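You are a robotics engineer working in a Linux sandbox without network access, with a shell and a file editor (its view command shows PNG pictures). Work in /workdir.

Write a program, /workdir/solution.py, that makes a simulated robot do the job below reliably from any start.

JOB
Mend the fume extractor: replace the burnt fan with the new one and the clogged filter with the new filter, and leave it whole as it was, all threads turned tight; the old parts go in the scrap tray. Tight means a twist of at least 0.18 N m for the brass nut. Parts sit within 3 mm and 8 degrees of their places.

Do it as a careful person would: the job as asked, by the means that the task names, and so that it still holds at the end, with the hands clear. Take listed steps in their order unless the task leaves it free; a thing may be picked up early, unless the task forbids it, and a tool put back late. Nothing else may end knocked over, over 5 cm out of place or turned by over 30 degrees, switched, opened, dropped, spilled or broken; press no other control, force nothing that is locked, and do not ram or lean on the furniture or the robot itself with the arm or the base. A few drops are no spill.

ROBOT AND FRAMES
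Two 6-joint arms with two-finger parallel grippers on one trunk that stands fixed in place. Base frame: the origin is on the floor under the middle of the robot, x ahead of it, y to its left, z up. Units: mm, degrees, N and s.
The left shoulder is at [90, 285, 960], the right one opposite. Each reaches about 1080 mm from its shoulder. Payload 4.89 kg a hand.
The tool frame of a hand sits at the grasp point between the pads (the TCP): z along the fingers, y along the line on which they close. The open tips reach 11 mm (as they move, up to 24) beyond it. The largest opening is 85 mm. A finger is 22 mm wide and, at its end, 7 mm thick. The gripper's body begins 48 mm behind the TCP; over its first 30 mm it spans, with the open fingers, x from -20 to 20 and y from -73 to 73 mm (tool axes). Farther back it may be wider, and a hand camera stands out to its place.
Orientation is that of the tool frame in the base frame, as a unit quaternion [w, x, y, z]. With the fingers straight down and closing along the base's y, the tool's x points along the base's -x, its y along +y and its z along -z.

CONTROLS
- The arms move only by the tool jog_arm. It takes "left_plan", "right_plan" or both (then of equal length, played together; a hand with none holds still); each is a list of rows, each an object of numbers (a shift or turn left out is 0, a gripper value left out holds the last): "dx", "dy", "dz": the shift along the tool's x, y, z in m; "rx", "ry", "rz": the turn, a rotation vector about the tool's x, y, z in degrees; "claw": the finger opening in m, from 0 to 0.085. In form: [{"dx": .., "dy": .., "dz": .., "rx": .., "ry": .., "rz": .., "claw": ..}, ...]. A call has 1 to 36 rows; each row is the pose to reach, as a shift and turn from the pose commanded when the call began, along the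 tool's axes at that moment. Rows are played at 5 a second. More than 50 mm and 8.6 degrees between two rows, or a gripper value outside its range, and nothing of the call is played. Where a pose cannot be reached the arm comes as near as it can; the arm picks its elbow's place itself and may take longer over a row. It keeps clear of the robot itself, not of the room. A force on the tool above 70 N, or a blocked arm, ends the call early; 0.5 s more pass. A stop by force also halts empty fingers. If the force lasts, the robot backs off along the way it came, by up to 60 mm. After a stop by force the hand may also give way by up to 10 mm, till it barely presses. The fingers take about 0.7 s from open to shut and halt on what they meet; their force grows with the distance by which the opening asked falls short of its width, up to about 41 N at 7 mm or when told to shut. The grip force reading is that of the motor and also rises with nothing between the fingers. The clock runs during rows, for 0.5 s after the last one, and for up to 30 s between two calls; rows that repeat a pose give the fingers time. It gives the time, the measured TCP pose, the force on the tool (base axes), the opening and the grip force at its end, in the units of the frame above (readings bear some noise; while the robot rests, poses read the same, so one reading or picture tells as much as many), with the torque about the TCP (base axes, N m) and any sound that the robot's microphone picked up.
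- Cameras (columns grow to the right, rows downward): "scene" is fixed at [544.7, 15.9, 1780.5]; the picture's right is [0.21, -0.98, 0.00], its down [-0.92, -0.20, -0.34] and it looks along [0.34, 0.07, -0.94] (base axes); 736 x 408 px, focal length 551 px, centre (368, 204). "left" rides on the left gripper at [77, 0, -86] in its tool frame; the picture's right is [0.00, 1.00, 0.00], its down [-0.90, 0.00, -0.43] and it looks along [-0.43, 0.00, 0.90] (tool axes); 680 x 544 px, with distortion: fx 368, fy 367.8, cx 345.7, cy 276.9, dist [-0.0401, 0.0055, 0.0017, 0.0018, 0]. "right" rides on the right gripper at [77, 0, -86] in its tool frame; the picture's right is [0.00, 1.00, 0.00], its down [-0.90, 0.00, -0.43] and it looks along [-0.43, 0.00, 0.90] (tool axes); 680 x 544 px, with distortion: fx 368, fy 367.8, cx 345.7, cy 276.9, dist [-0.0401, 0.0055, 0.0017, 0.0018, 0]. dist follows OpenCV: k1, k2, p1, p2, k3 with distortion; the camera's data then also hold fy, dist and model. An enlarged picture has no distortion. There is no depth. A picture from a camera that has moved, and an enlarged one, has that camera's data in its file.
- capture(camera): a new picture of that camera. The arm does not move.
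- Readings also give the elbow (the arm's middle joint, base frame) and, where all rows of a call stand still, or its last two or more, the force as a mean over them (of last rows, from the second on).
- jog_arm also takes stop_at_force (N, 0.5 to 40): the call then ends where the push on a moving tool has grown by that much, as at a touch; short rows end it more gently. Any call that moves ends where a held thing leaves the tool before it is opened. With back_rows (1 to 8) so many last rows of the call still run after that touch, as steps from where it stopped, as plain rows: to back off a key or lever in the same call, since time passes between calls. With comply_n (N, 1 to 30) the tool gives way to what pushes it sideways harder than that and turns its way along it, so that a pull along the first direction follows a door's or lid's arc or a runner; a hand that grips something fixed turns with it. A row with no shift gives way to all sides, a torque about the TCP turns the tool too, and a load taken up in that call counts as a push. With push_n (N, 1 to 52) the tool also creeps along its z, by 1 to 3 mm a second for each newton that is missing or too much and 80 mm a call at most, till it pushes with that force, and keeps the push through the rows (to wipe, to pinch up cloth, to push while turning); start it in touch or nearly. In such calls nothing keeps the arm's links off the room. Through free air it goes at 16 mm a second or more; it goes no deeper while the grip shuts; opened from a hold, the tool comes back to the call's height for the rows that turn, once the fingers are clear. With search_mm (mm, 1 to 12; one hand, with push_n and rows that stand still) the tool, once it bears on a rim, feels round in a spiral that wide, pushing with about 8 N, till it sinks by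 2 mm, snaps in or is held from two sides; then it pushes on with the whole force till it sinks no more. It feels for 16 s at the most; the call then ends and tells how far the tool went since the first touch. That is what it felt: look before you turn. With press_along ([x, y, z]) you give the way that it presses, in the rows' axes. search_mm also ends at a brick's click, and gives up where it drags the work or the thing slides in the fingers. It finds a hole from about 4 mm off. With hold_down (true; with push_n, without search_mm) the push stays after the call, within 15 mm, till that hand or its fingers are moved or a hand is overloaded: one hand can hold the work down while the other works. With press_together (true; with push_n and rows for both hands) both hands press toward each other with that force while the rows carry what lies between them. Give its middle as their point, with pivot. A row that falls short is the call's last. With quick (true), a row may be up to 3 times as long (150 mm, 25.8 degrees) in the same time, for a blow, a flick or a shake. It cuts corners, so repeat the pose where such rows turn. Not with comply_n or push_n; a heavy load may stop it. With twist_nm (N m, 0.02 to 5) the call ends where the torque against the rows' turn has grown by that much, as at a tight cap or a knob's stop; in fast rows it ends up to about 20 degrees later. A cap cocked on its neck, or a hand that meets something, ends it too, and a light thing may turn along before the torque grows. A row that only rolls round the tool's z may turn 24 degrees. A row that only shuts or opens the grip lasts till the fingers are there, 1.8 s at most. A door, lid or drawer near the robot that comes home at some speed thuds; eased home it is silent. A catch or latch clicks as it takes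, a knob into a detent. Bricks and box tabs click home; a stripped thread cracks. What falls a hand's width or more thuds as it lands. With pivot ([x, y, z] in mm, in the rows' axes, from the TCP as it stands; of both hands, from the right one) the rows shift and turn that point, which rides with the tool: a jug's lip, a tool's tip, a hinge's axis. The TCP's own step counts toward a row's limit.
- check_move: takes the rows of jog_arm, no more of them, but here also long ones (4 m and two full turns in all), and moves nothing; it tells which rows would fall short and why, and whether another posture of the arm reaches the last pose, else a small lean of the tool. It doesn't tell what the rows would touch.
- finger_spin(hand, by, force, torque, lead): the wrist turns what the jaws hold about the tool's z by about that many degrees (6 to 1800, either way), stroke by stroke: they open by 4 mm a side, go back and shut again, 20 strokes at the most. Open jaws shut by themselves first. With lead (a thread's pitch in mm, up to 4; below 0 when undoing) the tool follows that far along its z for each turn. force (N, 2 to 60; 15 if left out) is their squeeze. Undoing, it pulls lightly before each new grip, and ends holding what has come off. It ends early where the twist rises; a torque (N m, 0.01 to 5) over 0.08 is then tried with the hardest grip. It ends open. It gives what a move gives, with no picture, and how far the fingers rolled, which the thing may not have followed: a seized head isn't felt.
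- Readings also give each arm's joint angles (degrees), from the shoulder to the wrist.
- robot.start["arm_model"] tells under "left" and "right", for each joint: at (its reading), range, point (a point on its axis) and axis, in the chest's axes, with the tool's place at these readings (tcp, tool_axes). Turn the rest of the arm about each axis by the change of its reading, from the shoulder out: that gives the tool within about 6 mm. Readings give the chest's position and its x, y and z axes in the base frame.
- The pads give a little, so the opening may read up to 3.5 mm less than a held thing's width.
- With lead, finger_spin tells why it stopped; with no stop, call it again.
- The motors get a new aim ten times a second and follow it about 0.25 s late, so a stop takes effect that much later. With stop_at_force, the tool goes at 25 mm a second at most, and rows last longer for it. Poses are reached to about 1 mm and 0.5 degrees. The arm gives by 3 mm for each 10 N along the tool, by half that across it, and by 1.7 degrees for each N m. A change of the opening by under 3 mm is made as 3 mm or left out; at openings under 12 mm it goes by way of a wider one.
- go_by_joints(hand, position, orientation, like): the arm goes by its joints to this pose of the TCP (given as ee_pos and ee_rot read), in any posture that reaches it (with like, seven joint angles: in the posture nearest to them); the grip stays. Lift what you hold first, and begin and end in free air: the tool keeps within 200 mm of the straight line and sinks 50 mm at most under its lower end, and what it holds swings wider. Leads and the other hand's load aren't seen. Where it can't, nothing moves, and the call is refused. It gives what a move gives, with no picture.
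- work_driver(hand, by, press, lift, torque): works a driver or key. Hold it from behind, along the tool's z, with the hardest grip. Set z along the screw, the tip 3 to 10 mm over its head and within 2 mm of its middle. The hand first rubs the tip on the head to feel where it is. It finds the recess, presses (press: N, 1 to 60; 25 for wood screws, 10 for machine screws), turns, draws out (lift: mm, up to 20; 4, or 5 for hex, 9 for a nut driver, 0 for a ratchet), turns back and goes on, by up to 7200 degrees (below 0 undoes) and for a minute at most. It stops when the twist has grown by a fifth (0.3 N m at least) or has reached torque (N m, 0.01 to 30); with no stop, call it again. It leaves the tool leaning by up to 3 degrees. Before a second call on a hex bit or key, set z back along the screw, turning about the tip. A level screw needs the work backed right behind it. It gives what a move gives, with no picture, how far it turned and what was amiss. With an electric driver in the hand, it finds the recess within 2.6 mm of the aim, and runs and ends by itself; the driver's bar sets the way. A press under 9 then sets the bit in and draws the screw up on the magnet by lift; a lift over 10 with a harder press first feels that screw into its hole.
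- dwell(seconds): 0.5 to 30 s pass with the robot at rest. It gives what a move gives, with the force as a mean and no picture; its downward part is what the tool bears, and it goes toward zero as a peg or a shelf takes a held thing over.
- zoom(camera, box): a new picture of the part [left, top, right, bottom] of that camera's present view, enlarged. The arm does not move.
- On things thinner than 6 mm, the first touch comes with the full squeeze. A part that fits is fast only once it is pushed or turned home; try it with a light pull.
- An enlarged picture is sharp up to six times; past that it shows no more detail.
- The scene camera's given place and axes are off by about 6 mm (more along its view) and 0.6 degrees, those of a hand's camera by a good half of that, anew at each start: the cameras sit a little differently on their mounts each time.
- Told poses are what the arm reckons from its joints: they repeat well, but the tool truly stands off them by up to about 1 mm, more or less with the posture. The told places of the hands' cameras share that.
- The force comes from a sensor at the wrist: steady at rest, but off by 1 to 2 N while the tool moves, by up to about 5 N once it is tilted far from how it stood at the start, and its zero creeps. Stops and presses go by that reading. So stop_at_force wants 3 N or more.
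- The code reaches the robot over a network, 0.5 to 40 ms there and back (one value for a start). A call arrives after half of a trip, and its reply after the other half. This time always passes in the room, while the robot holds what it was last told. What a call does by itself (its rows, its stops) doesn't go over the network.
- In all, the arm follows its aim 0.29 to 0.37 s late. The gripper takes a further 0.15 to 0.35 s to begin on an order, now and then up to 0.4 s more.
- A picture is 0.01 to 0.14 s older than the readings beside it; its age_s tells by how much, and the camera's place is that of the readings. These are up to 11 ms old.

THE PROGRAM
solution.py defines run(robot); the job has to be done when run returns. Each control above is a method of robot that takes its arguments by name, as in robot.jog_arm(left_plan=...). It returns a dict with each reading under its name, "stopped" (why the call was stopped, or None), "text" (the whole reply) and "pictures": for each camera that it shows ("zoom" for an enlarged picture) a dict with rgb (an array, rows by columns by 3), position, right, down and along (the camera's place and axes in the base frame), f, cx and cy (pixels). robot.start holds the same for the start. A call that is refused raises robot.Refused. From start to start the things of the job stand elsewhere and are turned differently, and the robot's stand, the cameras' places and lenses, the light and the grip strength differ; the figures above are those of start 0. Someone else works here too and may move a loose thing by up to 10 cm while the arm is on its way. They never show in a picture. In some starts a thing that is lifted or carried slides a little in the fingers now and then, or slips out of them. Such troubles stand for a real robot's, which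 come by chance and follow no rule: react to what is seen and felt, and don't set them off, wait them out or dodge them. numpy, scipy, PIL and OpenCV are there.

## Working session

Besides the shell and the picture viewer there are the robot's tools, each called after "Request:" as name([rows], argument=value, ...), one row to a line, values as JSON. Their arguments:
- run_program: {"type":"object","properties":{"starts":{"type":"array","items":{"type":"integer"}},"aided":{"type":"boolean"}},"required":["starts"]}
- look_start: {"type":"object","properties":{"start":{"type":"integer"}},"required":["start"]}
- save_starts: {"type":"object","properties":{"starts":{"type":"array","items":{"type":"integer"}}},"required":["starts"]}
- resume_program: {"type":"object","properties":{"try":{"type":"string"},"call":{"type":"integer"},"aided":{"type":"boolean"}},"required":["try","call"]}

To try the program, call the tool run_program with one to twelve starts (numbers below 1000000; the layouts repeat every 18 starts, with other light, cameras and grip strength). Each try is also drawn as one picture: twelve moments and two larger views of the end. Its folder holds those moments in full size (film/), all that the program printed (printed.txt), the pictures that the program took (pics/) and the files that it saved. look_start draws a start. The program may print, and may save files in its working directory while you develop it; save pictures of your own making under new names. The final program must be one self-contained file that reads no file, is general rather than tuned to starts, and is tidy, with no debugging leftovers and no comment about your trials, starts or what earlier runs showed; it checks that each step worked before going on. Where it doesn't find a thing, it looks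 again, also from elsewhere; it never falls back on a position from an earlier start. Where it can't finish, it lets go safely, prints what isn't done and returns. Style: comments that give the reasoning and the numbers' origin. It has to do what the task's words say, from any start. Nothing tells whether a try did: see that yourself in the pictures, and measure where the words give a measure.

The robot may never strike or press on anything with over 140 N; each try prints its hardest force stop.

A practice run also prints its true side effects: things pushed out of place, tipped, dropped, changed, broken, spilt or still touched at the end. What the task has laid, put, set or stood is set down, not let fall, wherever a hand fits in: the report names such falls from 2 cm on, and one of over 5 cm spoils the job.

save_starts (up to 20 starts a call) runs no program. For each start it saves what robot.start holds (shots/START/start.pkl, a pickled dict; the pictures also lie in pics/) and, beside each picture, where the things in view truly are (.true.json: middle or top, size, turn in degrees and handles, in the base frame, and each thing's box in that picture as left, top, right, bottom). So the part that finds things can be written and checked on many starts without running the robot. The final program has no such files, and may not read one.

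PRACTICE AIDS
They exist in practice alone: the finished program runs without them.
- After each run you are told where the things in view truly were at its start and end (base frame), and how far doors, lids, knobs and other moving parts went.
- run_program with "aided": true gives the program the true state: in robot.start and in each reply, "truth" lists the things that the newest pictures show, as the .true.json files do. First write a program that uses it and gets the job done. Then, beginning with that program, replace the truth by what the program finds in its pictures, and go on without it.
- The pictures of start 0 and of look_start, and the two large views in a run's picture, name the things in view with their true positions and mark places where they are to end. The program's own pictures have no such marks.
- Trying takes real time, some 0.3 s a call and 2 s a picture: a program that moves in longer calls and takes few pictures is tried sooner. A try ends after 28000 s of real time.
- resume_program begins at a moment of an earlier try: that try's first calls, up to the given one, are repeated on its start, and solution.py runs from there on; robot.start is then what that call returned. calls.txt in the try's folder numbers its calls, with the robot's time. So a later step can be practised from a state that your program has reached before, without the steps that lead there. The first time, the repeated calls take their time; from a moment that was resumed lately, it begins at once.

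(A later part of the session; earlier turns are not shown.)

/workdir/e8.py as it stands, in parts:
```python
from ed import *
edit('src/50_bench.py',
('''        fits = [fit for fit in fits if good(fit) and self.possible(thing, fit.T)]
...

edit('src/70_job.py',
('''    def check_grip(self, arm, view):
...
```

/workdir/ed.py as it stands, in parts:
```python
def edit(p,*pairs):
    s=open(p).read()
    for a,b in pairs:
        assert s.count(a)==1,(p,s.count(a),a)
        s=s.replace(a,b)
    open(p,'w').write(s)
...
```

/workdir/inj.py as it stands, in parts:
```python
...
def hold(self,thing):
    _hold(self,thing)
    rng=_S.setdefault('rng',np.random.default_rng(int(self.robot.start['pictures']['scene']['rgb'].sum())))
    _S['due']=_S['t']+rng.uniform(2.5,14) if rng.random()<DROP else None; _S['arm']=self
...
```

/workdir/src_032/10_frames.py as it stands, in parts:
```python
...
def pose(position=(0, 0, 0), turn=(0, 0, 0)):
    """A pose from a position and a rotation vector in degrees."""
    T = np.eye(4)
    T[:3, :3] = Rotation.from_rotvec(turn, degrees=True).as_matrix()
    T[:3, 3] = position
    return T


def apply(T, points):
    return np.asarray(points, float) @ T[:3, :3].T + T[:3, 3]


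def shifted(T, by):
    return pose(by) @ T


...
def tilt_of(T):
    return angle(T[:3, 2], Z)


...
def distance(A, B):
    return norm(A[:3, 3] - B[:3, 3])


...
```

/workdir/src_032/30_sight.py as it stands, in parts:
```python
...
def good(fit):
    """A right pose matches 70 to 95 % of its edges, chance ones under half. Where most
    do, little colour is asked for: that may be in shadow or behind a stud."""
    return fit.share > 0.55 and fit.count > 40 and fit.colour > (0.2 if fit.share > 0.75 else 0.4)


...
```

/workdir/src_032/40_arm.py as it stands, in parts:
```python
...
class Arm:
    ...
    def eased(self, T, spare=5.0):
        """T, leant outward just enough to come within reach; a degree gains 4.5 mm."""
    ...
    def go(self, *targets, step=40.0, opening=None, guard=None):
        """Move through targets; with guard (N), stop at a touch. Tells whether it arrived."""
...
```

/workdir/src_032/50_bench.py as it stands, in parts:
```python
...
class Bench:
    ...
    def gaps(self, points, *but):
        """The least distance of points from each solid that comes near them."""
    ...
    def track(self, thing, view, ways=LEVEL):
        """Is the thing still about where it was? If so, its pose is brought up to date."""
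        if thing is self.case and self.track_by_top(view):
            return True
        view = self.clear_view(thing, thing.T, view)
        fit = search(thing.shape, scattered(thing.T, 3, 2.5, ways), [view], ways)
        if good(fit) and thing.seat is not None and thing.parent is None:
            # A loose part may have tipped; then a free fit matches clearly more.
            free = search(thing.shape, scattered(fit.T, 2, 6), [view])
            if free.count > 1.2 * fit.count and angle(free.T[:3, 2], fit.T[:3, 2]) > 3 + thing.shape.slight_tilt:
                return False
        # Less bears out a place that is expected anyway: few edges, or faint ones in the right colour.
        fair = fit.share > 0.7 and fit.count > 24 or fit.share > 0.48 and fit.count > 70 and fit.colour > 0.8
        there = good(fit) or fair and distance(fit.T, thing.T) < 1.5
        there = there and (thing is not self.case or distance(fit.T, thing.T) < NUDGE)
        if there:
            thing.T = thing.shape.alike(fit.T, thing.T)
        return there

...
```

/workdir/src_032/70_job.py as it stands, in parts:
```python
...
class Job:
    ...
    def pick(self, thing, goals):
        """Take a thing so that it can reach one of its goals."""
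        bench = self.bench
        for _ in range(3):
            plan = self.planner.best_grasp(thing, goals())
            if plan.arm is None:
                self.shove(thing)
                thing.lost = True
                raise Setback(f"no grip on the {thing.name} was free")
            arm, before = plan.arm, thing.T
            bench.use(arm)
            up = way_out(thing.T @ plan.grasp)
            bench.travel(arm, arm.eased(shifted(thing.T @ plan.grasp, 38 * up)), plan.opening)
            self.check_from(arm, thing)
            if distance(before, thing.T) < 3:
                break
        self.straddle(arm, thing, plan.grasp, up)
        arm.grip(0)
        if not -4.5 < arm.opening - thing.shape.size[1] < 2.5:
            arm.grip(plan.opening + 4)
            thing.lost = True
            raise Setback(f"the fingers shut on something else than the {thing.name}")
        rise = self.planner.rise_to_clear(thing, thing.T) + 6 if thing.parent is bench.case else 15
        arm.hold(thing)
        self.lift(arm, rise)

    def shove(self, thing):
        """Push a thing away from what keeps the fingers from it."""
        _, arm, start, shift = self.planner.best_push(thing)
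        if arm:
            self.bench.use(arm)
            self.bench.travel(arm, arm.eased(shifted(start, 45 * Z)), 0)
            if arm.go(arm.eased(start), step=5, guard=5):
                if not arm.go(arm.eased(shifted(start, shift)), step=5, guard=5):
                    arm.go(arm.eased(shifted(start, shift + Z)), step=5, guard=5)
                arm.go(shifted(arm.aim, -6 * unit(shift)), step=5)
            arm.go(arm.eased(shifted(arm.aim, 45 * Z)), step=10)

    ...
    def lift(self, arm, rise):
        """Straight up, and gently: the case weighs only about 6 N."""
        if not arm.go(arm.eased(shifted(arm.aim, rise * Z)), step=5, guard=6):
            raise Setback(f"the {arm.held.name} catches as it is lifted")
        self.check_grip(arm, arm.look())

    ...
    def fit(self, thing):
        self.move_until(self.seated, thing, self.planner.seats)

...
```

```bash
cd /workdir && grep -h -n "BAD\|track" runs/032*1042*/log.txt | sed -n 1,60p | cut -c1-190 | grep -n -i "nut\|BAD" | head -30; cat dbg.py | head -60
```

```text
1:24:   #19 spot red 210 [ 755.3 -126.3  776.1] y90.1 t0.0 s0.74 n85 c0.00 q0.52 BAD | from [839.3  29.7 774.5]
2:28:   #23 spot white 112 [ 589.7 -251.   766.3] y90.0 t0.0 s0.21 n39 c1.00 q0.11 BAD | from [ 572.4 -290.7  770.5]
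3:29:   #24 spot white 112 [ 632.8 -470.9  783.7] y164.3 t36.8 s0.65 n36 c0.78 q0.49 BAD | from [ 570.5 -292.   783.6]
4:30:   #25 spot white 112 [ 526.4 -333.2  760.7] y-0.1 t0.0 s0.30 n28 c0.59 q0.16 BAD | from [ 528.  -266.   770.5]
5:31:   #26 spot white 112 [ 569.4 -364.9  768.5] y-112.9 t52.6 s0.46 n35 c0.76 q0.30 BAD | from [ 525.4 -265.2  783.6]
6:37:   #32 spot blue 50 [ 705.8 -545.9  789.7] y60.5 t49.7 s0.81 n35 c0.97 q0.69 BAD | from [772.3 -17.2 780. ]
43:208:   #117 confirm yellow 26 [ 717.6 -217.7  773.8] y-117.5 t135.6 s0.45 n83 c1.00 q0.41 BAD | from [ 716.8 -203.4  795.1]
44:213:   #122 confirm yellow 26 [ 717.2 -221.   771. ] y-162.8 t38.5 s0.52 n83 c1.00 q0.43 BAD | from [ 729.8 -201.2  803.5]
45:224:   #133 confirm yellow 26 [ 717.2 -221.3  769.5] y-103.9 t41.9 s0.51 n81 c1.00 q0.46 BAD | from [ 706.8 -202.6  790. ]
46:229:   #138 confirm yellow 26 [ 716.8 -217.6  775.1] y-79.7 t130.9 s0.45 n83 c1.00 q0.40 BAD | from [ 729.9 -194.8  829.9]
47:230:   #139 confirm yellow 26 [ 717.2 -219.8  773.6] y62.4 t169.9 s0.53 n99 c1.00 q0.49 BAD | from [ 742.  -213.4  825. ]
48:233:   #142 spot yellow 26 [ 837.1 -203.7  760.7] y-157.2 t42.0 s0.65 n32 c0.97 q0.51 BAD | from [813.8 221.2 765.2]
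49:234:   #143 spot yellow 26 [ 800.7 -168.6  816.7] y127.2 t31.9 s0.77 n27 c1.00 q0.57 BAD | from [803.8 211.9 778.7]
50:235:   #144 spot yellow 26 [ 829.1 -193.2  778.7] y42.9 t66.0 s0.58 n33 c1.00 q0.46 BAD | from [801.5 225.2 773.5]
51:236:   #145 spot yellow 26 [ 827.8 -192.6  779.9] y-49.7 t27.0 s0.49 n31 c1.00 q0.36 BAD | from [810.5 217.  770.7]
52:237:   #146 spot yellow 26 [ 803.1 -170.7  812.8] y45.3 t59.8 s0.78 n29 c1.00 q0.58 BAD | from [800.2 215.6 775.5]
53:238:   #147 spot yellow 26 [ 846.  -208.8  759.2] y34.6 t144.2 s0.58 n25 c0.98 q0.46 BAD | from [826.4 228.2 770.3]
54:239:   #148 spot yellow 26 [ 807.4 -174.5  806.9] y130.9 t60.8 s0.74 n28 c1.00 q0.55 BAD | from [814.7 217.7 772.7]
55:240:   #149 spot yellow 26 [792.8 305.6 771.7] y-5.9 t0.0 s0.38 n30 c0.23 q0.26 BAD | from [810.4 231.9 770.6]
56:241:   #150 spot yellow 26 [818.  231.  759.3] y-74.7 t43.2 s0.59 n40 c0.42 q0.33 BAD | from [811.7 235.2 766.3]
57:242:   #151 confirm yellow 26 [821.3 231.8 763.8] y-93.1 t101.2 s0.39 n63 c0.03 q0.21 BAD | from [818.  231.  759.3]
58:243:   #152 spot yellow 26 [841.  208.1 830.7] y-88.1 t35.4 s0.59 n39 c0.61 q0.42 BAD | from [736.3 219.7 841.7]
59:244:   #153 spot yellow 26 [829.  235.9 772.7] y-177.9 t71.8 s0.56 n38 c0.01 q0.29 BAD | from [808.7 243.  775.5]
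60:245:   #154 spot yellow 26 [865.  216.8 812.6] y-89.5 t34.8 s0.56 n38 c0.60 q0.42 BAD | from [774.  223.8 807. ]


# ---- development only ----
import pickle, time, sys
np.set_printoptions(precision=1, suppress=True, linewidth=200)
LOG=open('log.txt','w')
def log(*a): LOG.write(' '.join(map(str,a))+'\n'); LOG.flush()
def brief(T): return 'None' if T is None else '%s y%.1f t%.1f'%(T[:3,3],yaw_of(T),tilt_of(T))
_search=search; _n=[0]
def search(shape,poses,views,ways=FREE):
    fit=_search(shape,poses,views,ways); _n[0]+=1
    who=sys._getframe(1).f_code.co_name
    log('   #%d'%_n[0],who,shape.colour,int(shape.size[0]),brief(fit.T),'s%.2f n%d c%.2f q%.2f'%fit[1:],'' if good(fit) else 'BAD','| from',poses[0,:3,3])
    ims=[]
    for v in views:
        im=v.image.astype('u1').copy(); im[v.hidden>0]=im[v.hidden>0]*0.7
        if fit.T is not None:
            m=match_edges(shape,fit.T,v,.4); uv=v.project(apply(fit.T,m.points)); ok=m.found&(np.abs(misses([m],fit.T))<max(shape.tolerance,.6/v.scale_at(fit.T[:3,3])))
            for p,o in zip(uv,ok): cv2.circle(im,(int(p[0]*16),int(p[1]*16)),12,(0,255,0) if o else (255,0,0),-1,cv2.LINE_AA,4)
        ims.append(im)
    cv2.imwrite('s%03d.jpg'%_n[0],np.hstack(ims)[...,::-1])
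    if not good(fit) and who!='spot':
        vs=[dict(v.__dict__,image=v.image.astype('u1'),hidden=v.hidden.astype('u1'),cache={}) for v in views]
        pickle.dump((shape.colour,shape.size,poses[:600],vs,ways),open('s%03d.pkl'%_n[0],'wb'))
    return fit
_take=Arm.take
def take(self,reply):
    _take(self,reply)
    extra=[l for l in reply['text'].split('\n') if not l.startswith(('t:','left_','right_','chest')) and 'joints allow' not in l]
    f=sys._getframe(1); names=[]
    while f and len(names)<4: names.append(f.f_code.co_name); f=f.f_back
    if reply['stopped'] or extra and 'picture' not in str(extra) or 'travel' not in names:
        log('%.0fs'%reply['t'],self.side[0],[n for n in names if n not in('play','go')][0],self.T[:3,3],'w',self.opening,'F',reply[self.side+'_contact_force'],'G',reply[self.side+'_grasp_force'],self.stop[:60],[e[:170] for e in extra if e[:30] not in self.stop] or '')
Arm.take=take
_solve=solve_mount
def solve_mount(mount,parts,sightings):
    r=_solve(mount,parts,sightings); log('mount',r[0][:3,3]-mount[:3,3],brief(r[1]),'%.2f'%r[2],len(sightings)); return r
import builtins
_print=builtins.print
def print(*a): _print(*a); log('!!!!!',*a)
_bg=Planner.best_grasp
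def best_grasp(self,thing,goals):
    t0=time.time(); p=_bg(self,thing,goals)
    log('  plan',thing.name,'cost %.1f'%p.cost,p.arm and p.arm.side,p.opening,p.arm and 'lean %.0f'%angle((thing.T@p.grasp)[:3,2],-Z),'%.1fs'%(time.time()-t0)); return p
Planner.best_grasp=best_grasp
_fo=Job.fit_on
def fit_on(self,arm,goal):
    _fo(self,arm,goal); log('  off seat',np.round(self.off_seat(arm.held),2))
Job.fit_on=fit_on
_ins=Job.insist
def insist(self,step):
    log('=====',getattr(step,'func',step).__name__,[a.name for a in getattr(step,'args',())],time.strftime('%H:%M:%S'),'cpu %.0f'%time.process_time()); return _ins(self,step)
Job.insist=insist
_spin=Arm.spin
def spin(self,**k):
    t=_spin(self,**k); log('   moment',self.reply[self.side+'_moment'],repr(self.reply.get('fingers rolled')),k); return t
Arm.spin=spin

_tip=Bench.tray_in_place
def tray_in_place(self,view):
```

```bash
cd /workdir && grep -h " track yellow 26.*BAD" runs/03[0-2]*/log.txt | cut -c1-150 | head -30
```

```text
   #189 track yellow 26 [806.5 -70.3 769.9] y66.1 t0.0 s0.95 n40 c0.94 q0.81 BAD | from [806.4 -70.  769.9]
   #111 track yellow 26 None s0.00 n0 c0.00 q0.00 BAD | from [866.2 170.8 770.7]
   #134 track yellow 26 None s0.00 n0 c0.00 q0.00 BAD | from [866.  171.3 770.7]
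   #157 track yellow 26 [ 717.6 -120.4  768.9] y-149.8 t0.0 s0.90 n19 c0.37 q0.76 BAD | from [ 717.5 -120.5  768.9]
   #163 track yellow 26 None s0.00 n0 c0.00 q0.00 BAD | from [717.  135.7 769.5]
   #125 track yellow 26 [779.6  85.1 770.1] y48.5 t0.0 s0.80 n20 c0.94 q0.66 BAD | from [779.9  87.1 770.1]
   #228 track yellow 26 None s0.00 n0 c0.00 q0.00 BAD | from [780.   87.  770.1]
   #287 track yellow 26 None s0.00 n0 c0.00 q0.00 BAD | from [744.7  -4.4 871.4]
   #322 track yellow 26 None s0.00 n0 c0.00 q0.00 BAD | from [626.7 -35.3 770.1]
   #408 track yellow 26 None s0.00 n0 c0.00 q0.00 BAD | from [842.  410.1 758.4]
   #418 track yellow 26 None s0.00 n0 c0.00 q0.00 BAD | from [841.8 410.5 758.4]
   #428 track yellow 26 None s0.00 n0 c0.00 q0.00 BAD | from [842.  410.5 758.4]
   #438 track yellow 26 None s0.00 n0 c0.00 q0.00 BAD | from [841.8 410.5 758.4]
   #448 track yellow 26 None s0.00 n0 c0.00 q0.00 BAD | from [841.7 410.6 758.4]
   #458 track yellow 26 None s0.00 n0 c0.00 q0.00 BAD | from [841.9 410.7 758.4]
   #468 track yellow 26 None s0.00 n0 c0.00 q0.00 BAD | from [841.8 410.5 758.4]
   #478 track yellow 26 None s0.00 n0 c0.00 q0.00 BAD | from [841.9 410.5 758.4]
   #273 track yellow 26 None s0.00 n0 c0.00 q0.00 BAD | from [ 939.  -160.3  758.3]
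   #310 track yellow 26 None s0.00 n0 c0.00 q0.00 BAD | from [819.8  12.  809. ]
   #311 track yellow 26 [819.5  11.2 809. ] y161.5 t90.0 s0.61 n40 c0.68 q0.47 BAD | from [819.8  12.  809. ]
   #369 track yellow 26 None s0.00 n0 c0.00 q0.00 BAD | from [ 938.4 -160.   757.6]
   #374 track yellow 26 None s0.00 n0 c0.00 q0.00 BAD | from [818.9  11.5 810.7]
   #375 track yellow 26 None s0.00 n0 c0.00 q0.00 BAD | from [818.9  11.5 810.7]
   #488 track yellow 26 None s0.00 n0 c0.00 q0.00 BAD | from [ 938.2 -160.2  757.6]
   #493 track yellow 26 None s0.00 n0 c0.00 q0.00 BAD | from [895.7 252.7 886.5]
   #494 track yellow 26 [904.  253.9 886.5] y-141.8 t129.0 s0.46 n42 c0.00 q0.17 BAD | from [895.7 252.7 886.5]
   #709 track yellow 26 None s0.00 n0 c0.00 q0.00 BAD | from [ 938.3 -160.2  757.6]
   #768 track yellow 26 None s0.00 n0 c0.00 q0.00 BAD | from [819.   11.3 811.7]
   #769 track yellow 26 [818.8  11.3 811.7] y157.4 t90.1 s0.79 n27 c0.95 q0.74 BAD | from [819.   11.3 811.7]
   #881 track yellow 26 None s0.00 n0 c0.00 q0.00 BAD | from [ 938.7 -160.2  757.9]
```

```bash
cd /workdir && ls -d runs/032*; grep -h " track yellow 26" runs/032*1042*/log.txt | cut -c1-150 | head -40; grep -n "!!!!!" runs/032*1042*/log.txt | cut -c1-120 | head -30
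```

```text
runs/032_start1027
runs/032_start1031
runs/032_start1032
runs/032_start1042
   #41 track yellow 26 [ 717.1 -144.7  865.8] y-90.0 t0.0 s0.90 n72 c0.88 q0.83  | from [ 717.3 -144.7  866. ]
   #43 track yellow 26 [ 717.  -144.7  866. ] y-90.0 t0.0 s0.93 n74 c0.84 q0.82  | from [ 717.2 -144.8  865.8]
   #45 track yellow 26 [ 717.2 -144.8  868.7] y-90.1 t0.0 s0.95 n76 c0.92 q0.88  | from [ 717.  -144.9  866. ]
   #47 track yellow 26 [ 717.1 -144.8  868.8] y-90.1 t0.0 s0.97 n78 c0.92 q0.90  | from [ 717.  -144.9  868.7]
   #49 track yellow 26 [ 717.2 -145.1  870.7] y-90.3 t0.0 s0.91 n73 c0.92 q0.84  | from [ 717.1 -145.1  868.8]
   #51 track yellow 26 [ 716.9 -145.1  870.6] y-90.3 t0.0 s0.94 n75 c0.92 q0.87  | from [ 716.7 -145.2  870.7]
   #59 track yellow 26 [ 717.1 -145.1  871.9] y-90.8 t0.0 s0.94 n75 c0.96 q0.89  | from [ 717.3 -145.1  872. ]
   #61 track yellow 26 [ 716.8 -145.1  872.1] y-90.2 t0.0 s0.95 n76 c0.94 q0.86  | from [ 716.9 -145.1  871.9]
   #65 track yellow 26 [ 717.7 -220.2  770. ] y-30.4 t0.0 s0.91 n73 c0.99 q0.83  | from [ 717.5 -220.   770. ]
   #66 track yellow 26 [ 717.8 -220.3  770.1] y-30.9 t0.7 s0.91 n73 c1.00 q0.83  | from [ 717.7 -220.2  770. ]
   #68 track yellow 26 [717.7 -55.6 866.4] y-90.3 t0.0 s0.91 n73 c0.96 q0.83  | from [717.7 -55.4 866. ]
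   #70 track yellow 26 [717.6 -55.4 866.3] y-90.3 t0.0 s0.91 n73 c0.88 q0.78  | from [717.7 -55.3 866.4]
   #72 track yellow 26 [717.5 -55.2 868.2] y-90.2 t0.0 s0.88 n70 c0.87 q0.77  | from [717.4 -55.5 866.3]
   #74 track yellow 26 [717.7 -55.1 868.5] y-90.2 t0.0 s0.88 n70 c0.87 q0.79  | from [717.5 -55.3 868.2]
   #76 track yellow 26 [717.5 -55.4 870.3] y-90.2 t0.0 s0.91 n73 c0.87 q0.82  | from [717.4 -55.6 868.5]
   #78 track yellow 26 [717.4 -55.1 870.3] y-90.2 t0.0 s0.90 n72 c0.87 q0.81  | from [717.3 -55.4 870.3]
   #82 track yellow 26 [718.  124.8 770. ] y-90.1 t0.0 s0.90 n72 c1.00 q0.81  | from [718.4 125.  770. ]
   #83 track yellow 26 [718.6 124.6 770.8] y-89.8 t1.5 s0.90 n72 c1.00 q0.80  | from [718.  124.8 770. ]
   #84 track yellow 26 [718.1 124.7 770. ] y-90.1 t0.0 s0.91 n73 c1.00 q0.81  | from [718.  124.8 770. ]
   #85 track yellow 26 [718.4 124.4 770.6] y-89.9 t1.6 s0.91 n73 c0.99 q0.81  | from [718.1 124.7 770. ]
   #86 track yellow 26 [717.8 124.9 770. ] y-90.0 t0.0 s0.95 n76 c0.98 q0.81  | from [718.1 124.7 770. ]
   #87 track yellow 26 [718.3 124.6 770.6] y-89.8 t0.7 s0.95 n76 c0.98 q0.80  | from [717.8 124.9 770. ]
   #301 track yellow 26 [ 717.4 -219.6  770. ] y-30.6 t0.0 s0.90 n72 c0.99 q0.83  | from [ 717.7 -220.2  770. ]
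   #302 track yellow 26 [ 717.3 -219.5  770. ] y-30.6 t0.8 s0.90 n72 c0.99 q0.83  | from [ 717.4 -219.6  770. ]
   #303 track yellow 26 [ 717.4 -219.6  770. ] y-30.6 t0.0 s0.93 n74 c0.98 q0.88  | from [ 717.4 -219.6  770. ]
   #304 track yellow 26 [ 717.  -218.8  771.2] y-30.3 t0.5 s0.94 n75 c0.98 q0.89  | from [ 717.4 -219.6  770. ]
   #314 track yellow 26 [ 717.2 -145.3  872.2] y-90.2 t0.0 s0.95 n76 c0.94 q0.91  | from [ 717.2 -145.1  871.9]
   #316 track yellow 26 [ 717.  -145.1  871.7] y-90.1 t0.0 s0.94 n75 c0.92 q0.81  | from [ 717.2 -145.   872.2]
   #318 track yellow 26 [ 717.3 -145.2  869.8] y-90.2 t0.0 s0.99 n79 c0.88 q0.89  | from [ 717.3 -145.4  871.7]
   #320 track yellow 26 [ 717.2 -145.2  869.7] y-90.2 t0.0 s0.96 n77 c0.88 q0.87  | from [ 717.3 -145.4  869.8]
   #322 track yellow 26 [ 717.  -145.3  867. ] y-90.3 t0.0 s0.97 n78 c0.89 q0.89  | from [ 716.9 -145.5  869.7]
   #324 track yellow 26 [ 717.1 -145.1  867.1] y-90.3 t0.0 s0.95 n76 c0.86 q0.86  | from [ 717.1 -145.4  867. ]
   #326 track yellow 26 [ 716.8 -145.3  866.1] y-90.3 t0.0 s0.93 n74 c0.91 q0.85  | from [ 717.1 -145.3  867.1]
   #328 track yellow 26 [ 716.9 -145.2  866. ] y-90.3 t0.0 s0.88 n70 c0.91 q0.81  | from [ 717.1 -145.2  866.1]
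   #330 track yellow 26 [ 716.5 -145.5  865.8] y-90.3 t0.0 s0.86 n69 c0.90 q0.80  | from [ 716.7 -145.6  866. ]
   #331 track yellow 26 [ 841.3 -206.3  757.2] y-75.5 t0.0 s0.81 n65 c0.87 q0.74  | from [ 841.5 -206.3  757.2]
   #332 track yellow 26 [ 841.2 -206.3  757.3] y-75.4 t0.5 s0.81 n65 c0.87 q0.74  | from [ 841.3 -206.3  757.2]
   #333 track yellow 26 [ 841.8 -206.   757.2] y-75.4 t0.0 s0.94 n75 c0.83 q0.88  | from [ 841.3 -206.3  757.2]
   #334 track yellow 26 [ 840.5 -206.4  758.8] y-75.4 t0.5 s0.95 n76 c0.83 q0.89  | from [ 841.8 -206.   757.2]
   #343 track yellow 26 [713.4 -83.6 864.5] y73.9 t180.0 s0.83 n77 c0.97 q0.80  | from [713.6 -83.5 864.5]
85:!!!!! Trying again: the first nut slipped out of the fingers.
178:!!!!! Trying again: test.
312:!!!!! Trying again: the grille slipped out of the fingers.
355:!!!!! Trying again: the clogged filter slipped out of the fingers.
398:!!!!! Trying again: the duct slipped out of the fingers.
441:!!!!! Trying again: the burnt fan slipped out of the fingers.
495:!!!!! Trying again: the new fan slipped out of the fingers.
523:!!!!! Trying again: the duct slipped out of the fingers.
549:!!!!! Trying again: the new filter slipped out of the fingers.
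574:!!!!! Trying again: the grille slipped out of the fingers.
600:!!!!! Trying again: the first nut slipped out of the fingers.
676:!!!!! Trying again: the second nut slipped out of the fingers.
711:!!!!! Trying again: the second nut is not where it was.
737:!!!!! Trying again: the second nut is not where it was.
770:!!!!! Trying again: the second nut is not where it was.
814:!!!!! Trying again: the second nut is not where it was.
847:!!!!! Trying again: the second nut is not where it was.
881:!!!!! Trying again: the second nut is not where it was.
915:!!!!! Trying again: the second nut does not show in the fingers.
1013:!!!!! The extractor is mended.
```

```bash
cd /workdir && sed -n 676,935p runs/032*1042*/log.txt | grep "track\|!!!!!\|plan\|HUNTED\|check_grip" | cut -c1-150
```

```text
!!!!! Trying again: the second nut slipped out of the fingers.
   HUNTED #342 second nut [713.6 -83.5 864.5] y73.7 t180.0 TRUE [([713.0, -84.0, 865.0], 19.0, 180)]
  plan second nut cost 114.9 right 38 lean 55 13.4s
   #343 track yellow 26 [713.4 -83.6 864.5] y73.9 t180.0 s0.83 n77 c0.97 q0.80  | from [713.6 -83.5 864.5]
   #344 track yellow 26 [713.4 -83.4 865.5] y74.3 t179.3 s0.83 n77 c0.96 q0.79  | from [713.4 -83.6 864.5]
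   #345 track yellow 26 [713.5 -83.6 864.5] y73.6 t180.0 s0.80 n74 c0.95 q0.76  | from [713.4 -83.6 864.5]
   #346 track yellow 26 [713.4 -83.4 865.3] y73.4 t179.6 s0.80 n74 c0.95 q0.76  | from [713.5 -83.6 864.5]
   HUNTED #353 second nut [716.4  94.1 775.5] y-90.3 t90.0 TRUE [([716.0, 94.0, 775.0], -90.0, 90)]
  plan second nut cost 83.7 left 38 lean 35 3.0s
   #354 track yellow 26 [717.5  92.8 775.5] y-90.1 t90.0 s0.53 n34 c0.88 q0.44 BAD | from [716.4  94.1 775.5]
!!!!! Trying again: the second nut is not where it was.
   HUNTED #367 second nut [716.6  93.4 775.5] y-89.4 t90.0 TRUE [([716.0, 94.0, 775.0], -90.0, 90)]
   #368 track tan 112 [ 738.  -405.5  774.5] y-89.8 t0.0 s0.85 n155 c1.00 q0.85  | from [ 738.2 -405.4  774.5]
   #369 track red 210 [ 736.9 -370.2  774.5] y-89.9 t0.0 s0.81 n198 c0.88 q0.77  | from [ 737.5 -370.2  774.5]
   #370 track brown 50 [ 738.  -303.5  776.5] y-90.0 t0.0 s0.84 n147 c1.00 q0.73  | from [ 737.6 -303.4  776.5]
   #371 track_by_top teal 112 None s0.00 n0 c0.00 q0.00 BAD | from [717.7 -99.9 853.9]
   #372 track white 160 [716.7 -98.5 780.5] y-90.4 t0.0 s0.91 n60 c0.94 q0.91  | from [ 716.9 -100.5  780.5]
   #373 track yellow 26 None s0.00 n0 c0.00 q0.00 BAD | from [716.6  93.4 775.5]
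   #374 track yellow 26 [715.9  93.3 775.5] y-89.3 t90.0 s0.65 n44 c0.86 q0.51  | from [716.6  93.4 775.5]
   #375 track yellow 26 [719.4  99.  754.4] y-89.2 t88.8 s0.72 n49 c0.99 q0.62  | from [715.9  93.3 775.5]
  plan second nut cost 83.6 left 38 lean 35 2.9s
   #376 track yellow 26 [717.4  93.9 775.5] y-90.4 t90.0 s0.59 n39 c0.74 q0.46 BAD | from [715.9  93.3 775.5]
!!!!! Trying again: the second nut is not where it was.
   HUNTED #383 second nut [716.7  93.8 775.5] y-89.9 t90.0 TRUE [([716.0, 94.0, 775.0], -90.0, 90)]
   #384 track tan 112 [ 738.3 -405.3  774.5] y-89.8 t0.0 s0.86 n157 c1.00 q0.86  | from [ 737.4 -405.5  774.5]
   #385 track red 210 [ 737.2 -370.   774.5] y-90.0 t0.0 s0.82 n199 c0.89 q0.77  | from [ 736.9 -370.2  774.5]
   #386 track brown 50 [ 738.3 -303.2  776.5] y-90.0 t0.0 s0.83 n146 c1.00 q0.73  | from [ 738.3 -303.3  776.5]
   #387 track_by_top teal 112 None s0.00 n0 c0.00 q0.00 BAD | from [717.4 -97.9 853.9]
   #388 track white 160 [717.  -98.  780.5] y-90.5 t0.0 s0.91 n60 c0.99 q0.91  | from [716.7 -98.5 780.5]
   #389 track yellow 26 None s0.00 n0 c0.00 q0.00 BAD | from [716.7  93.8 775.5]
   #390 track yellow 26 [716.   93.4 775.5] y-89.0 t90.0 s0.56 n38 c0.89 q0.48 BAD | from [716.7  93.8 775.5]
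   HUNTED #403 second nut [716.   93.9 775.5] y-89.6 t90.0 TRUE [([716.0, 94.0, 775.0], -90.0, 90)]
  plan second nut cost 91.6 left 38 lean 35 3.0s
   #404 track yellow 26 [717.3  94.1 775.5] y-90.6 t90.0 s0.53 n35 c0.55 q0.42 BAD | from [716.   93.9 775.5]
!!!!! Trying again: the second nut is not where it was.
   HUNTED #422 second nut [716.5  94.1 775.5] y-89.5 t90.0 TRUE [([716.0, 94.0, 775.0], -90.0, 90)]
   #423 track tan 112 [ 738.1 -405.2  774.5] y-89.8 t0.0 s0.85 n155 c1.00 q0.85  | from [ 738.5 -405.1  774.5]
   #424 track red 210 [ 737.  -369.9  774.5] y-89.9 t0.0 s0.83 n203 c0.88 q0.77  | from [ 737.2 -370.   774.5]
   #425 track brown 50 [ 738.1 -303.2  776.5] y-90.1 t0.0 s0.85 n150 c1.00 q0.73  | from [ 738.2 -303.1  776.5]
   #426 track_by_top teal 112 None s0.00 n0 c0.00 q0.00 BAD | from [717.7 -97.4 853.9]
   #427 track white 160 [716.8 -98.  780.5] y-90.4 t0.0 s0.91 n59 c1.00 q0.91  | from [717.  -98.  780.5]
   #428 track yellow 26 None s0.00 n0 c0.00 q0.00 BAD | from [716.5  94.1 775.5]
   #429 track yellow 26 [716.1  93.4 775.5] y-90.4 t90.0 s0.59 n40 c0.86 q0.49 BAD | from [716.5  94.1 775.5]
   HUNTED #442 second nut [716.1  93.9 775.5] y-90.0 t90.0 TRUE [([716.0, 94.0, 775.0], -90.0, 90)]
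  plan second nut cost 107.7 left 38 lean 35 2.7s
   #443 track yellow 26 [717.3  94.1 775.5] y-90.5 t90.0 s0.55 n35 c0.74 q0.43 BAD | from [716.1  93.9 775.5]
!!!!! Trying again: the second nut is not where it was.
   HUNTED #456 second nut [716.8  94.1 775.5] y-90.1 t90.0 TRUE [([716.0, 94.0, 775.0], -90.0, 90)]
   #457 track tan 112 [ 738.1 -405.2  774.5] y-89.8 t0.0 s0.84 n152 c1.00 q0.84  | from [ 738.  -405.2  774.5]
   #458 track red 210 [ 736.9 -369.9  774.5] y-89.9 t0.0 s0.80 n194 c0.90 q0.76  | from [ 737.  -369.9  774.5]
   #459 track brown 50 [ 738.1 -303.2  776.5] y-90.0 t0.0 s0.87 n153 c1.00 q0.74  | from [ 738.1 -303.1  776.5]
   #460 track_by_top teal 112 None s0.00 n0 c0.00 q0.00 BAD | from [717.6 -97.4 853.9]
   #461 track white 160 [716.7 -98.1 780.5] y-90.4 t0.0 s0.91 n60 c1.00 q0.91  | from [716.8 -98.  780.5]
   #462 track yellow 26 None s0.00 n0 c0.00 q0.00 BAD | from [716.8  94.1 775.5]
   #463 track yellow 26 [715.9  93.6 775.5] y-89.8 t90.0 s0.66 n45 c0.89 q0.54  | from [716.8  94.1 775.5]
   #464 track yellow 26 [719.3  99.1 754.6] y-88.9 t88.4 s0.75 n51 c0.99 q0.66  | from [715.9  93.6 775.5]
  plan second nut cost 131.7 left 38 lean 35 2.8s
   #465 track yellow 26 [717.4  94.1 775.5] y-90.7 t90.0 s0.62 n41 c0.66 q0.48  | from [715.9  93.6 775.5]
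   #466 track yellow 26 [716.7  95.5 758.4] y-89.2 t88.6 s0.72 n49 c0.87 q0.64  | from [717.4  94.1 775.5]
   #467 track yellow 26 [716.7  93.9 775.5] y-88.0 t90.0 s0.63 n40 c0.82 q0.52 BAD | from [717.4  94.1 775.5]
!!!!! Trying again: the second nut is not where it was.
   HUNTED #485 second nut [716.6  93.8 775.5] y-89.4 t90.0 TRUE [([716.0, 94.0, 775.0], -90.0, 90)]
   #486 track tan 112 [ 738.2 -405.2  774.5] y-89.8 t0.0 s0.86 n156 c1.00 q0.86  | from [ 738.  -405.2  774.5]
   #487 track red 210 [ 737.1 -369.9  774.5] y-89.9 t0.0 s0.83 n202 c0.88 q0.77  | from [ 736.9 -369.9  774.5]
   #488 track brown 50 [ 738.3 -303.1  776.5] y-90.0 t0.0 s0.81 n143 c1.00 q0.70  | from [ 738.2 -303.2  776.5]
   #489 track_by_top teal 112 None s0.00 n0 c0.00 q0.00 BAD | from [717.5 -97.4 853.9]
   #490 track white 160 [716.9 -97.9 780.5] y-90.5 t0.0 s0.92 n61 c1.00 q0.92  | from [716.7 -98.1 780.5]
   #491 track yellow 26 None s0.00 n0 c0.00 q0.00 BAD | from [716.6  93.8 775.5]
   #492 track yellow 26 [716.   93.6 775.5] y-90.0 t90.0 s0.68 n47 c0.87 q0.53  | from [716.6  93.8 775.5]
   #493 track yellow 26 [718.5  95.6 762.4] y-92.1 t86.7 s0.68 n46 c0.98 q0.57  | from [716.   93.6 775.5]
  plan second nut cost 163.7 left 38 lean 35 3.3s
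   #494 track yellow 26 [717.4  96.4 775.5] y-92.2 t90.0 s0.70 n45 c0.81 q0.54  | from [716.   93.6 775.5]
   #495 track yellow 26 [716.6  93.5 764.4] y-88.9 t92.0 s0.96 n65 c0.90 q0.80  | from [717.4  96.4 775.5]
  plan second nut cost 159.5 left 38 lean 35 3.0s
   #496 track yellow 26 [717.4  96.7 775.5] y-91.5 t90.0 s0.59 n39 c0.84 q0.44 BAD | from [717.4  96.4 775.5]
!!!!! Trying again: the second nut is not where it was.
   HUNTED #503 second nut [716.6  93.8 775.5] y-89.9 t90.0 TRUE [([716.0, 94.0, 775.0], -90.0, 90)]
   #504 track tan 112 [ 738.2 -405.3  774.5] y-89.8 t0.0 s0.84 n153 c1.00 q0.84  | from [ 738.4 -405.2  774.5]
   #505 track red 210 [ 737.1 -370.1  774.5] y-90.0 t0.0 s0.81 n197 c0.89 q0.76  | from [ 737.1 -369.9  774.5]
   #506 track brown 50 [ 738.2 -303.4  776.5] y-90.1 t0.0 s0.88 n154 c1.00 q0.75  | from [ 738.3 -303.3  776.5]
   #507 track_by_top teal 112 None s0.00 n0 c0.00 q0.00 BAD | from [717.7 -97.2 853.9]
   #508 track white 160 [716.8 -98.3 780.5] y-90.4 t0.0 s0.91 n60 c1.00 q0.91  | from [716.9 -97.9 780.5]
   #509 track yellow 26 None s0.00 n0 c0.00 q0.00 BAD | from [716.6  93.8 775.5]
   #510 track yellow 26 [715.9  93.3 775.5] y-90.1 t90.0 s0.65 n44 c0.88 q0.53  | from [716.6  93.8 775.5]
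   #511 track yellow 26 [719.4  98.9 755. ] y-89.2 t87.5 s0.69 n47 c0.97 q0.62  | from [715.9  93.3 775.5]
  plan second nut cost 203.7 left 38 lean 35 3.2s
   #512 track yellow 26 [717.4  94.1 775.5] y-90.3 t90.0 s0.64 n42 c0.75 q0.53  | from [715.9  93.3 775.5]
   #513 track yellow 26 [716.7  93.6 767.7] y-89.5 t92.6 s0.92 n60 c0.94 q0.79  | from [717.4  94.1 775.5]
   #514 track yellow 26 [717.4  93.9 775.5] y-90.8 t90.0 s0.72 n46 c0.91 q0.56  | from [717.4  94.1 775.5]
   #515 track yellow 26 [716.1  93.6 766.1] y-90.3 t93.2 s0.97 n64 c1.00 q0.86  | from [717.4  93.9 775.5]
   #516 track yellow 26 [717.1  94.1 775.5] y-90.7 t90.0 s0.72 n46 c0.91 q0.56  | from [717.4  93.9 775.5]
   #517 track yellow 26 [716.1  93.6 766.9] y-90.3 t91.3 s0.91 n58 c1.00 q0.80  | from [717.1  94.1 775.5]
!!!!! Trying again: the second nut does not show in the fingers.
   HUNTED #524 second nut [719.1 185.4 770.6] y166.7 t0.0 TRUE [([719.0, 185.0, 769.0], -173.0, 0)]
   #525 track tan 112 [ 738.1 -405.2  774.5] y-89.8 t0.0 s0.84 n153 c1.00 q0.84  | from [ 738.1 -405.5  774.5]
   #526 track red 210 [ 737.  -369.9  774.5] y-89.9 t0.0 s0.82 n200 c0.89 q0.77  | from [ 737.1 -370.1  774.5]
   #527 track brown 50 [ 738.2 -303.1  776.5] y-90.0 t0.0 s0.84 n148 c1.00 q0.72  | from [ 738.1 -303.2  776.5]
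   #528 track_by_top teal 112 None s0.00 n0 c0.00 q0.00 BAD | from [717.6 -97.7 853.9]
   #529 track white 160 [716.8 -98.  780.5] y-90.4 t0.0 s0.91 n62 c0.95 q0.91  | from [716.8 -98.3 780.5]
   #530 track yellow 26 None s0.00 n0 c0.00 q0.00 BAD | from [719.1 185.4 770.6]
   #531 track yellow 26 [719.6 184.9 770.6] y166.8 t0.0 s0.60 n48 c0.96 q0.59  | from [719.1 185.4 770.6]
   #532 track yellow 26 [717.  186.6 762.5] y172.0 t9.6 s0.79 n63 c1.00 q0.78  | from [719.6 184.9 770.6]
  plan second nut cost 8.4 right 38 lean 0 6.4s
```

```bash
cd /workdir && python - <<'E'
from ed import *
edit('src/50_bench.py',
("""        there = good(fit) or fair and distance(fit.T, thing.T) < 1.5
""","""        there = good(fit) or fair and distance(fit.T, thing.T) < 1.5
        if thing.shape.round and 20 < tilt_of(thing.T) < 160:   # a nut on its side shows few edges, and knurled ones
            there = there or fit.share > 0.5 and fit.count > 30 and fit.colour > 0.5 and distance(fit.T, thing.T) < 3
"""))
edit('src/70_job.py',
("""        arm.hold(thing)
        self.lift(arm, rise)
""","""        arm.hold(thing)
        if thing.shape.round:
            self.draw_out(arm)
        self.lift(arm, rise)

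    def draw_out(self, arm):
        \"\"\"A nut may have rolled under a plate; then it is drawn out sideways before it is lifted.\"\"\"
        nut = arm.held
        column = np.vstack([apply(shifted(nut.T, up * Z), nut.shape.points) for up in range(8, 41, 8)])
        if self.bench.gaps(column, nut).min() < 1:
            ways = [apply(pose(turn=heading * Z), 15 * X) for heading in range(0, 360, 30)]
            way = max(ways, key=lambda way: self.bench.gaps(column + way, nut).min())
            arm.go(arm.eased(shifted(arm.aim, way + Z)), step=5, guard=6)
"""))
E
./build.sh dbg.py; awk 'length>120' src/*.py | head; cat seatdrop.py | head -30; cat inj.py | head -50
```

```text
2088 lines


# ---- development only: drops over the seat, and a nut on the bare table ----
DROP=0; _D=set()
_creep=Arm.creep
def creep(self,target,up,heights):
    t=self.held
    if t and ('on',t.name) not in _D:
        _D.add(('on',t.name)); _creep(self,target,up,heights[:1+len(_D)%2]); _S['due']=0.01; _S['arm']=self
    return _creep(self,target,up,heights)
Arm.creep=creep
_lift=Job.lift
def lift(self,arm,rise):
    t=arm.held; _lift(self,arm,rise)
    if self.off_seat(t)[0]<4 and ('off',t.name) not in _D and t.name!='second nut':
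        _D.add(('off',t.name)); _S['due']=0.01; _S['arm']=arm; arm.go(shifted(arm.aim,2*Z))
Job.lift=lift
_steps=Job.steps
def steps(job):
    b,p=job.bench,job.planner; s=_steps(job)
    def table():
        if 'table' in _D: return
        t=b.nuts[1]; job.pick(t,lambda:p.mat_places(t)); arm=b.carrier(); _D.add('table')
        at=np.array([b.case.T[0,3]+122,b.case.T[1,3]-110,b.floor-12+7.6+4])
        T=shifted(arm.aim,at-t.T[:3,3]); b.travel(arm,arm.eased(shifted(T,40*Z))); arm.go(arm.eased(T),step=5,guard=5); arm.let_go(); arm.grip(38); t.lost=t.fell=True
        log('>>>>> on the table'); raise Setback('test')
    return s[:3]+[('table',table)]*int(b.robot.start['pictures']['scene']['rgb'].sum()>0)+s[3:]
Job.steps=steps


# ---- development only: drops at random, like the room's own ----
DROP=0.42; _S={'due':None,'t':0,'cpu':0}; TRUTH={}
_hold=Arm.hold
def hold(self,thing):
    _hold(self,thing)
    rng=_S.setdefault('rng',np.random.default_rng(int(self.robot.start['pictures']['scene']['rgb'].sum())))
    _S['due']=_S['t']+rng.uniform(2.5,14) if rng.random()<DROP else None; _S['arm']=self
Arm.hold=hold
class Spy:
    def __init__(s,r): s.r=r
    def __getattr__(s,k):
        a=getattr(s.r,k)
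        if k not in('capture','jog_arm','finger_spin'): return a
        def f(**kw):
            arm=_S.get('arm'); now=_S['t']+time.process_time()-_S['cpu']
            if k=='jog_arm' and _S['due'] and arm.held and arm.side+'_plan' in kw and 'claw' not in kw[arm.side+'_plan'][0]:
                rows=kw[arm.side+'_plan']; n=max(int((_S['due']-now)/0.2),0)
                if n<len(rows):
                    _S['due']=None; w=(arm.held.shape.size[1]+5)/1000
                    rows=[dict(r,claw=w) if i>=n else r for i,r in enumerate(rows[:n+3])]
                    if n==0: rows=[dict(dx=0,claw=w)]*2+rows[:1]
                    r=a(**{**kw,arm.side+'_plan':rows}); arm.take(r)
                    log('>>>>> drop',arm.held.name,brief(arm.held.T))
                    r=dict(a(**{arm.side+'_plan':[dict(dx=0,claw=0)]*2})); r['stopped']='the held thing left the tool' if r[arm.side+'_gripper_width']<arm.held.shape.size[1]-4 else 'caught again'
                    _S.update(t=r['t'],cpu=time.process_time()); return r
            r=a(**kw); _S.update(t=r.get('t',now),cpu=time.process_time())
            if k=='capture':
                t=r.get('truth') or []
                TRUTH['last']=t.get('things',t) if isinstance(t,dict) else t
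            return r
        return f
_hunt=Bench.hunt
def hunt(self,thing,*a,**k):
    try: return _hunt(self,thing,*a,**k)
    finally:
        if self.surveyed:
            log('   HUNTED #%d'%_n[0],thing.name,'LOST' if thing.lost else brief(thing.T),'TRUE',[(t['centre'],t.get('yaw'),t.get('tilt')) for t in TRUTH.get('last',[]) if thing.name.split()[-1] in t['name'] and (thing.name.split()[0] in t['name'] or 'nut' in t['name'] or len(thing.name.split())==1) and (thing.lost or norm(t['centre']-thing.T[:3,3])<40)])
Bench.hunt=hunt
_bp=Planner.best_push
def best_push(self,thing):
    t0=time.time(); p=_bp(self,thing); log('  PUSH',thing.name,'cost %.1f'%p.cost,p.arm and p.arm.side,brief(p.start),p.shift,'%.1fs'%(time.time()-t0)); return p
Planner.best_push=best_push
_run=run
def run(robot): _run(Spy(robot))
```

```bash
cd /workdir && python - <<'E'
from ed import *
edit('src/70_job.py',
("if self.bench.gaps(column, nut).min() < 1:","if self.bench.gaps(column, nut, self.bench.case).min() < 1:"))
E
./build.sh dbg.py inj.py seatdrop.py
```

```text
2162 lines
```

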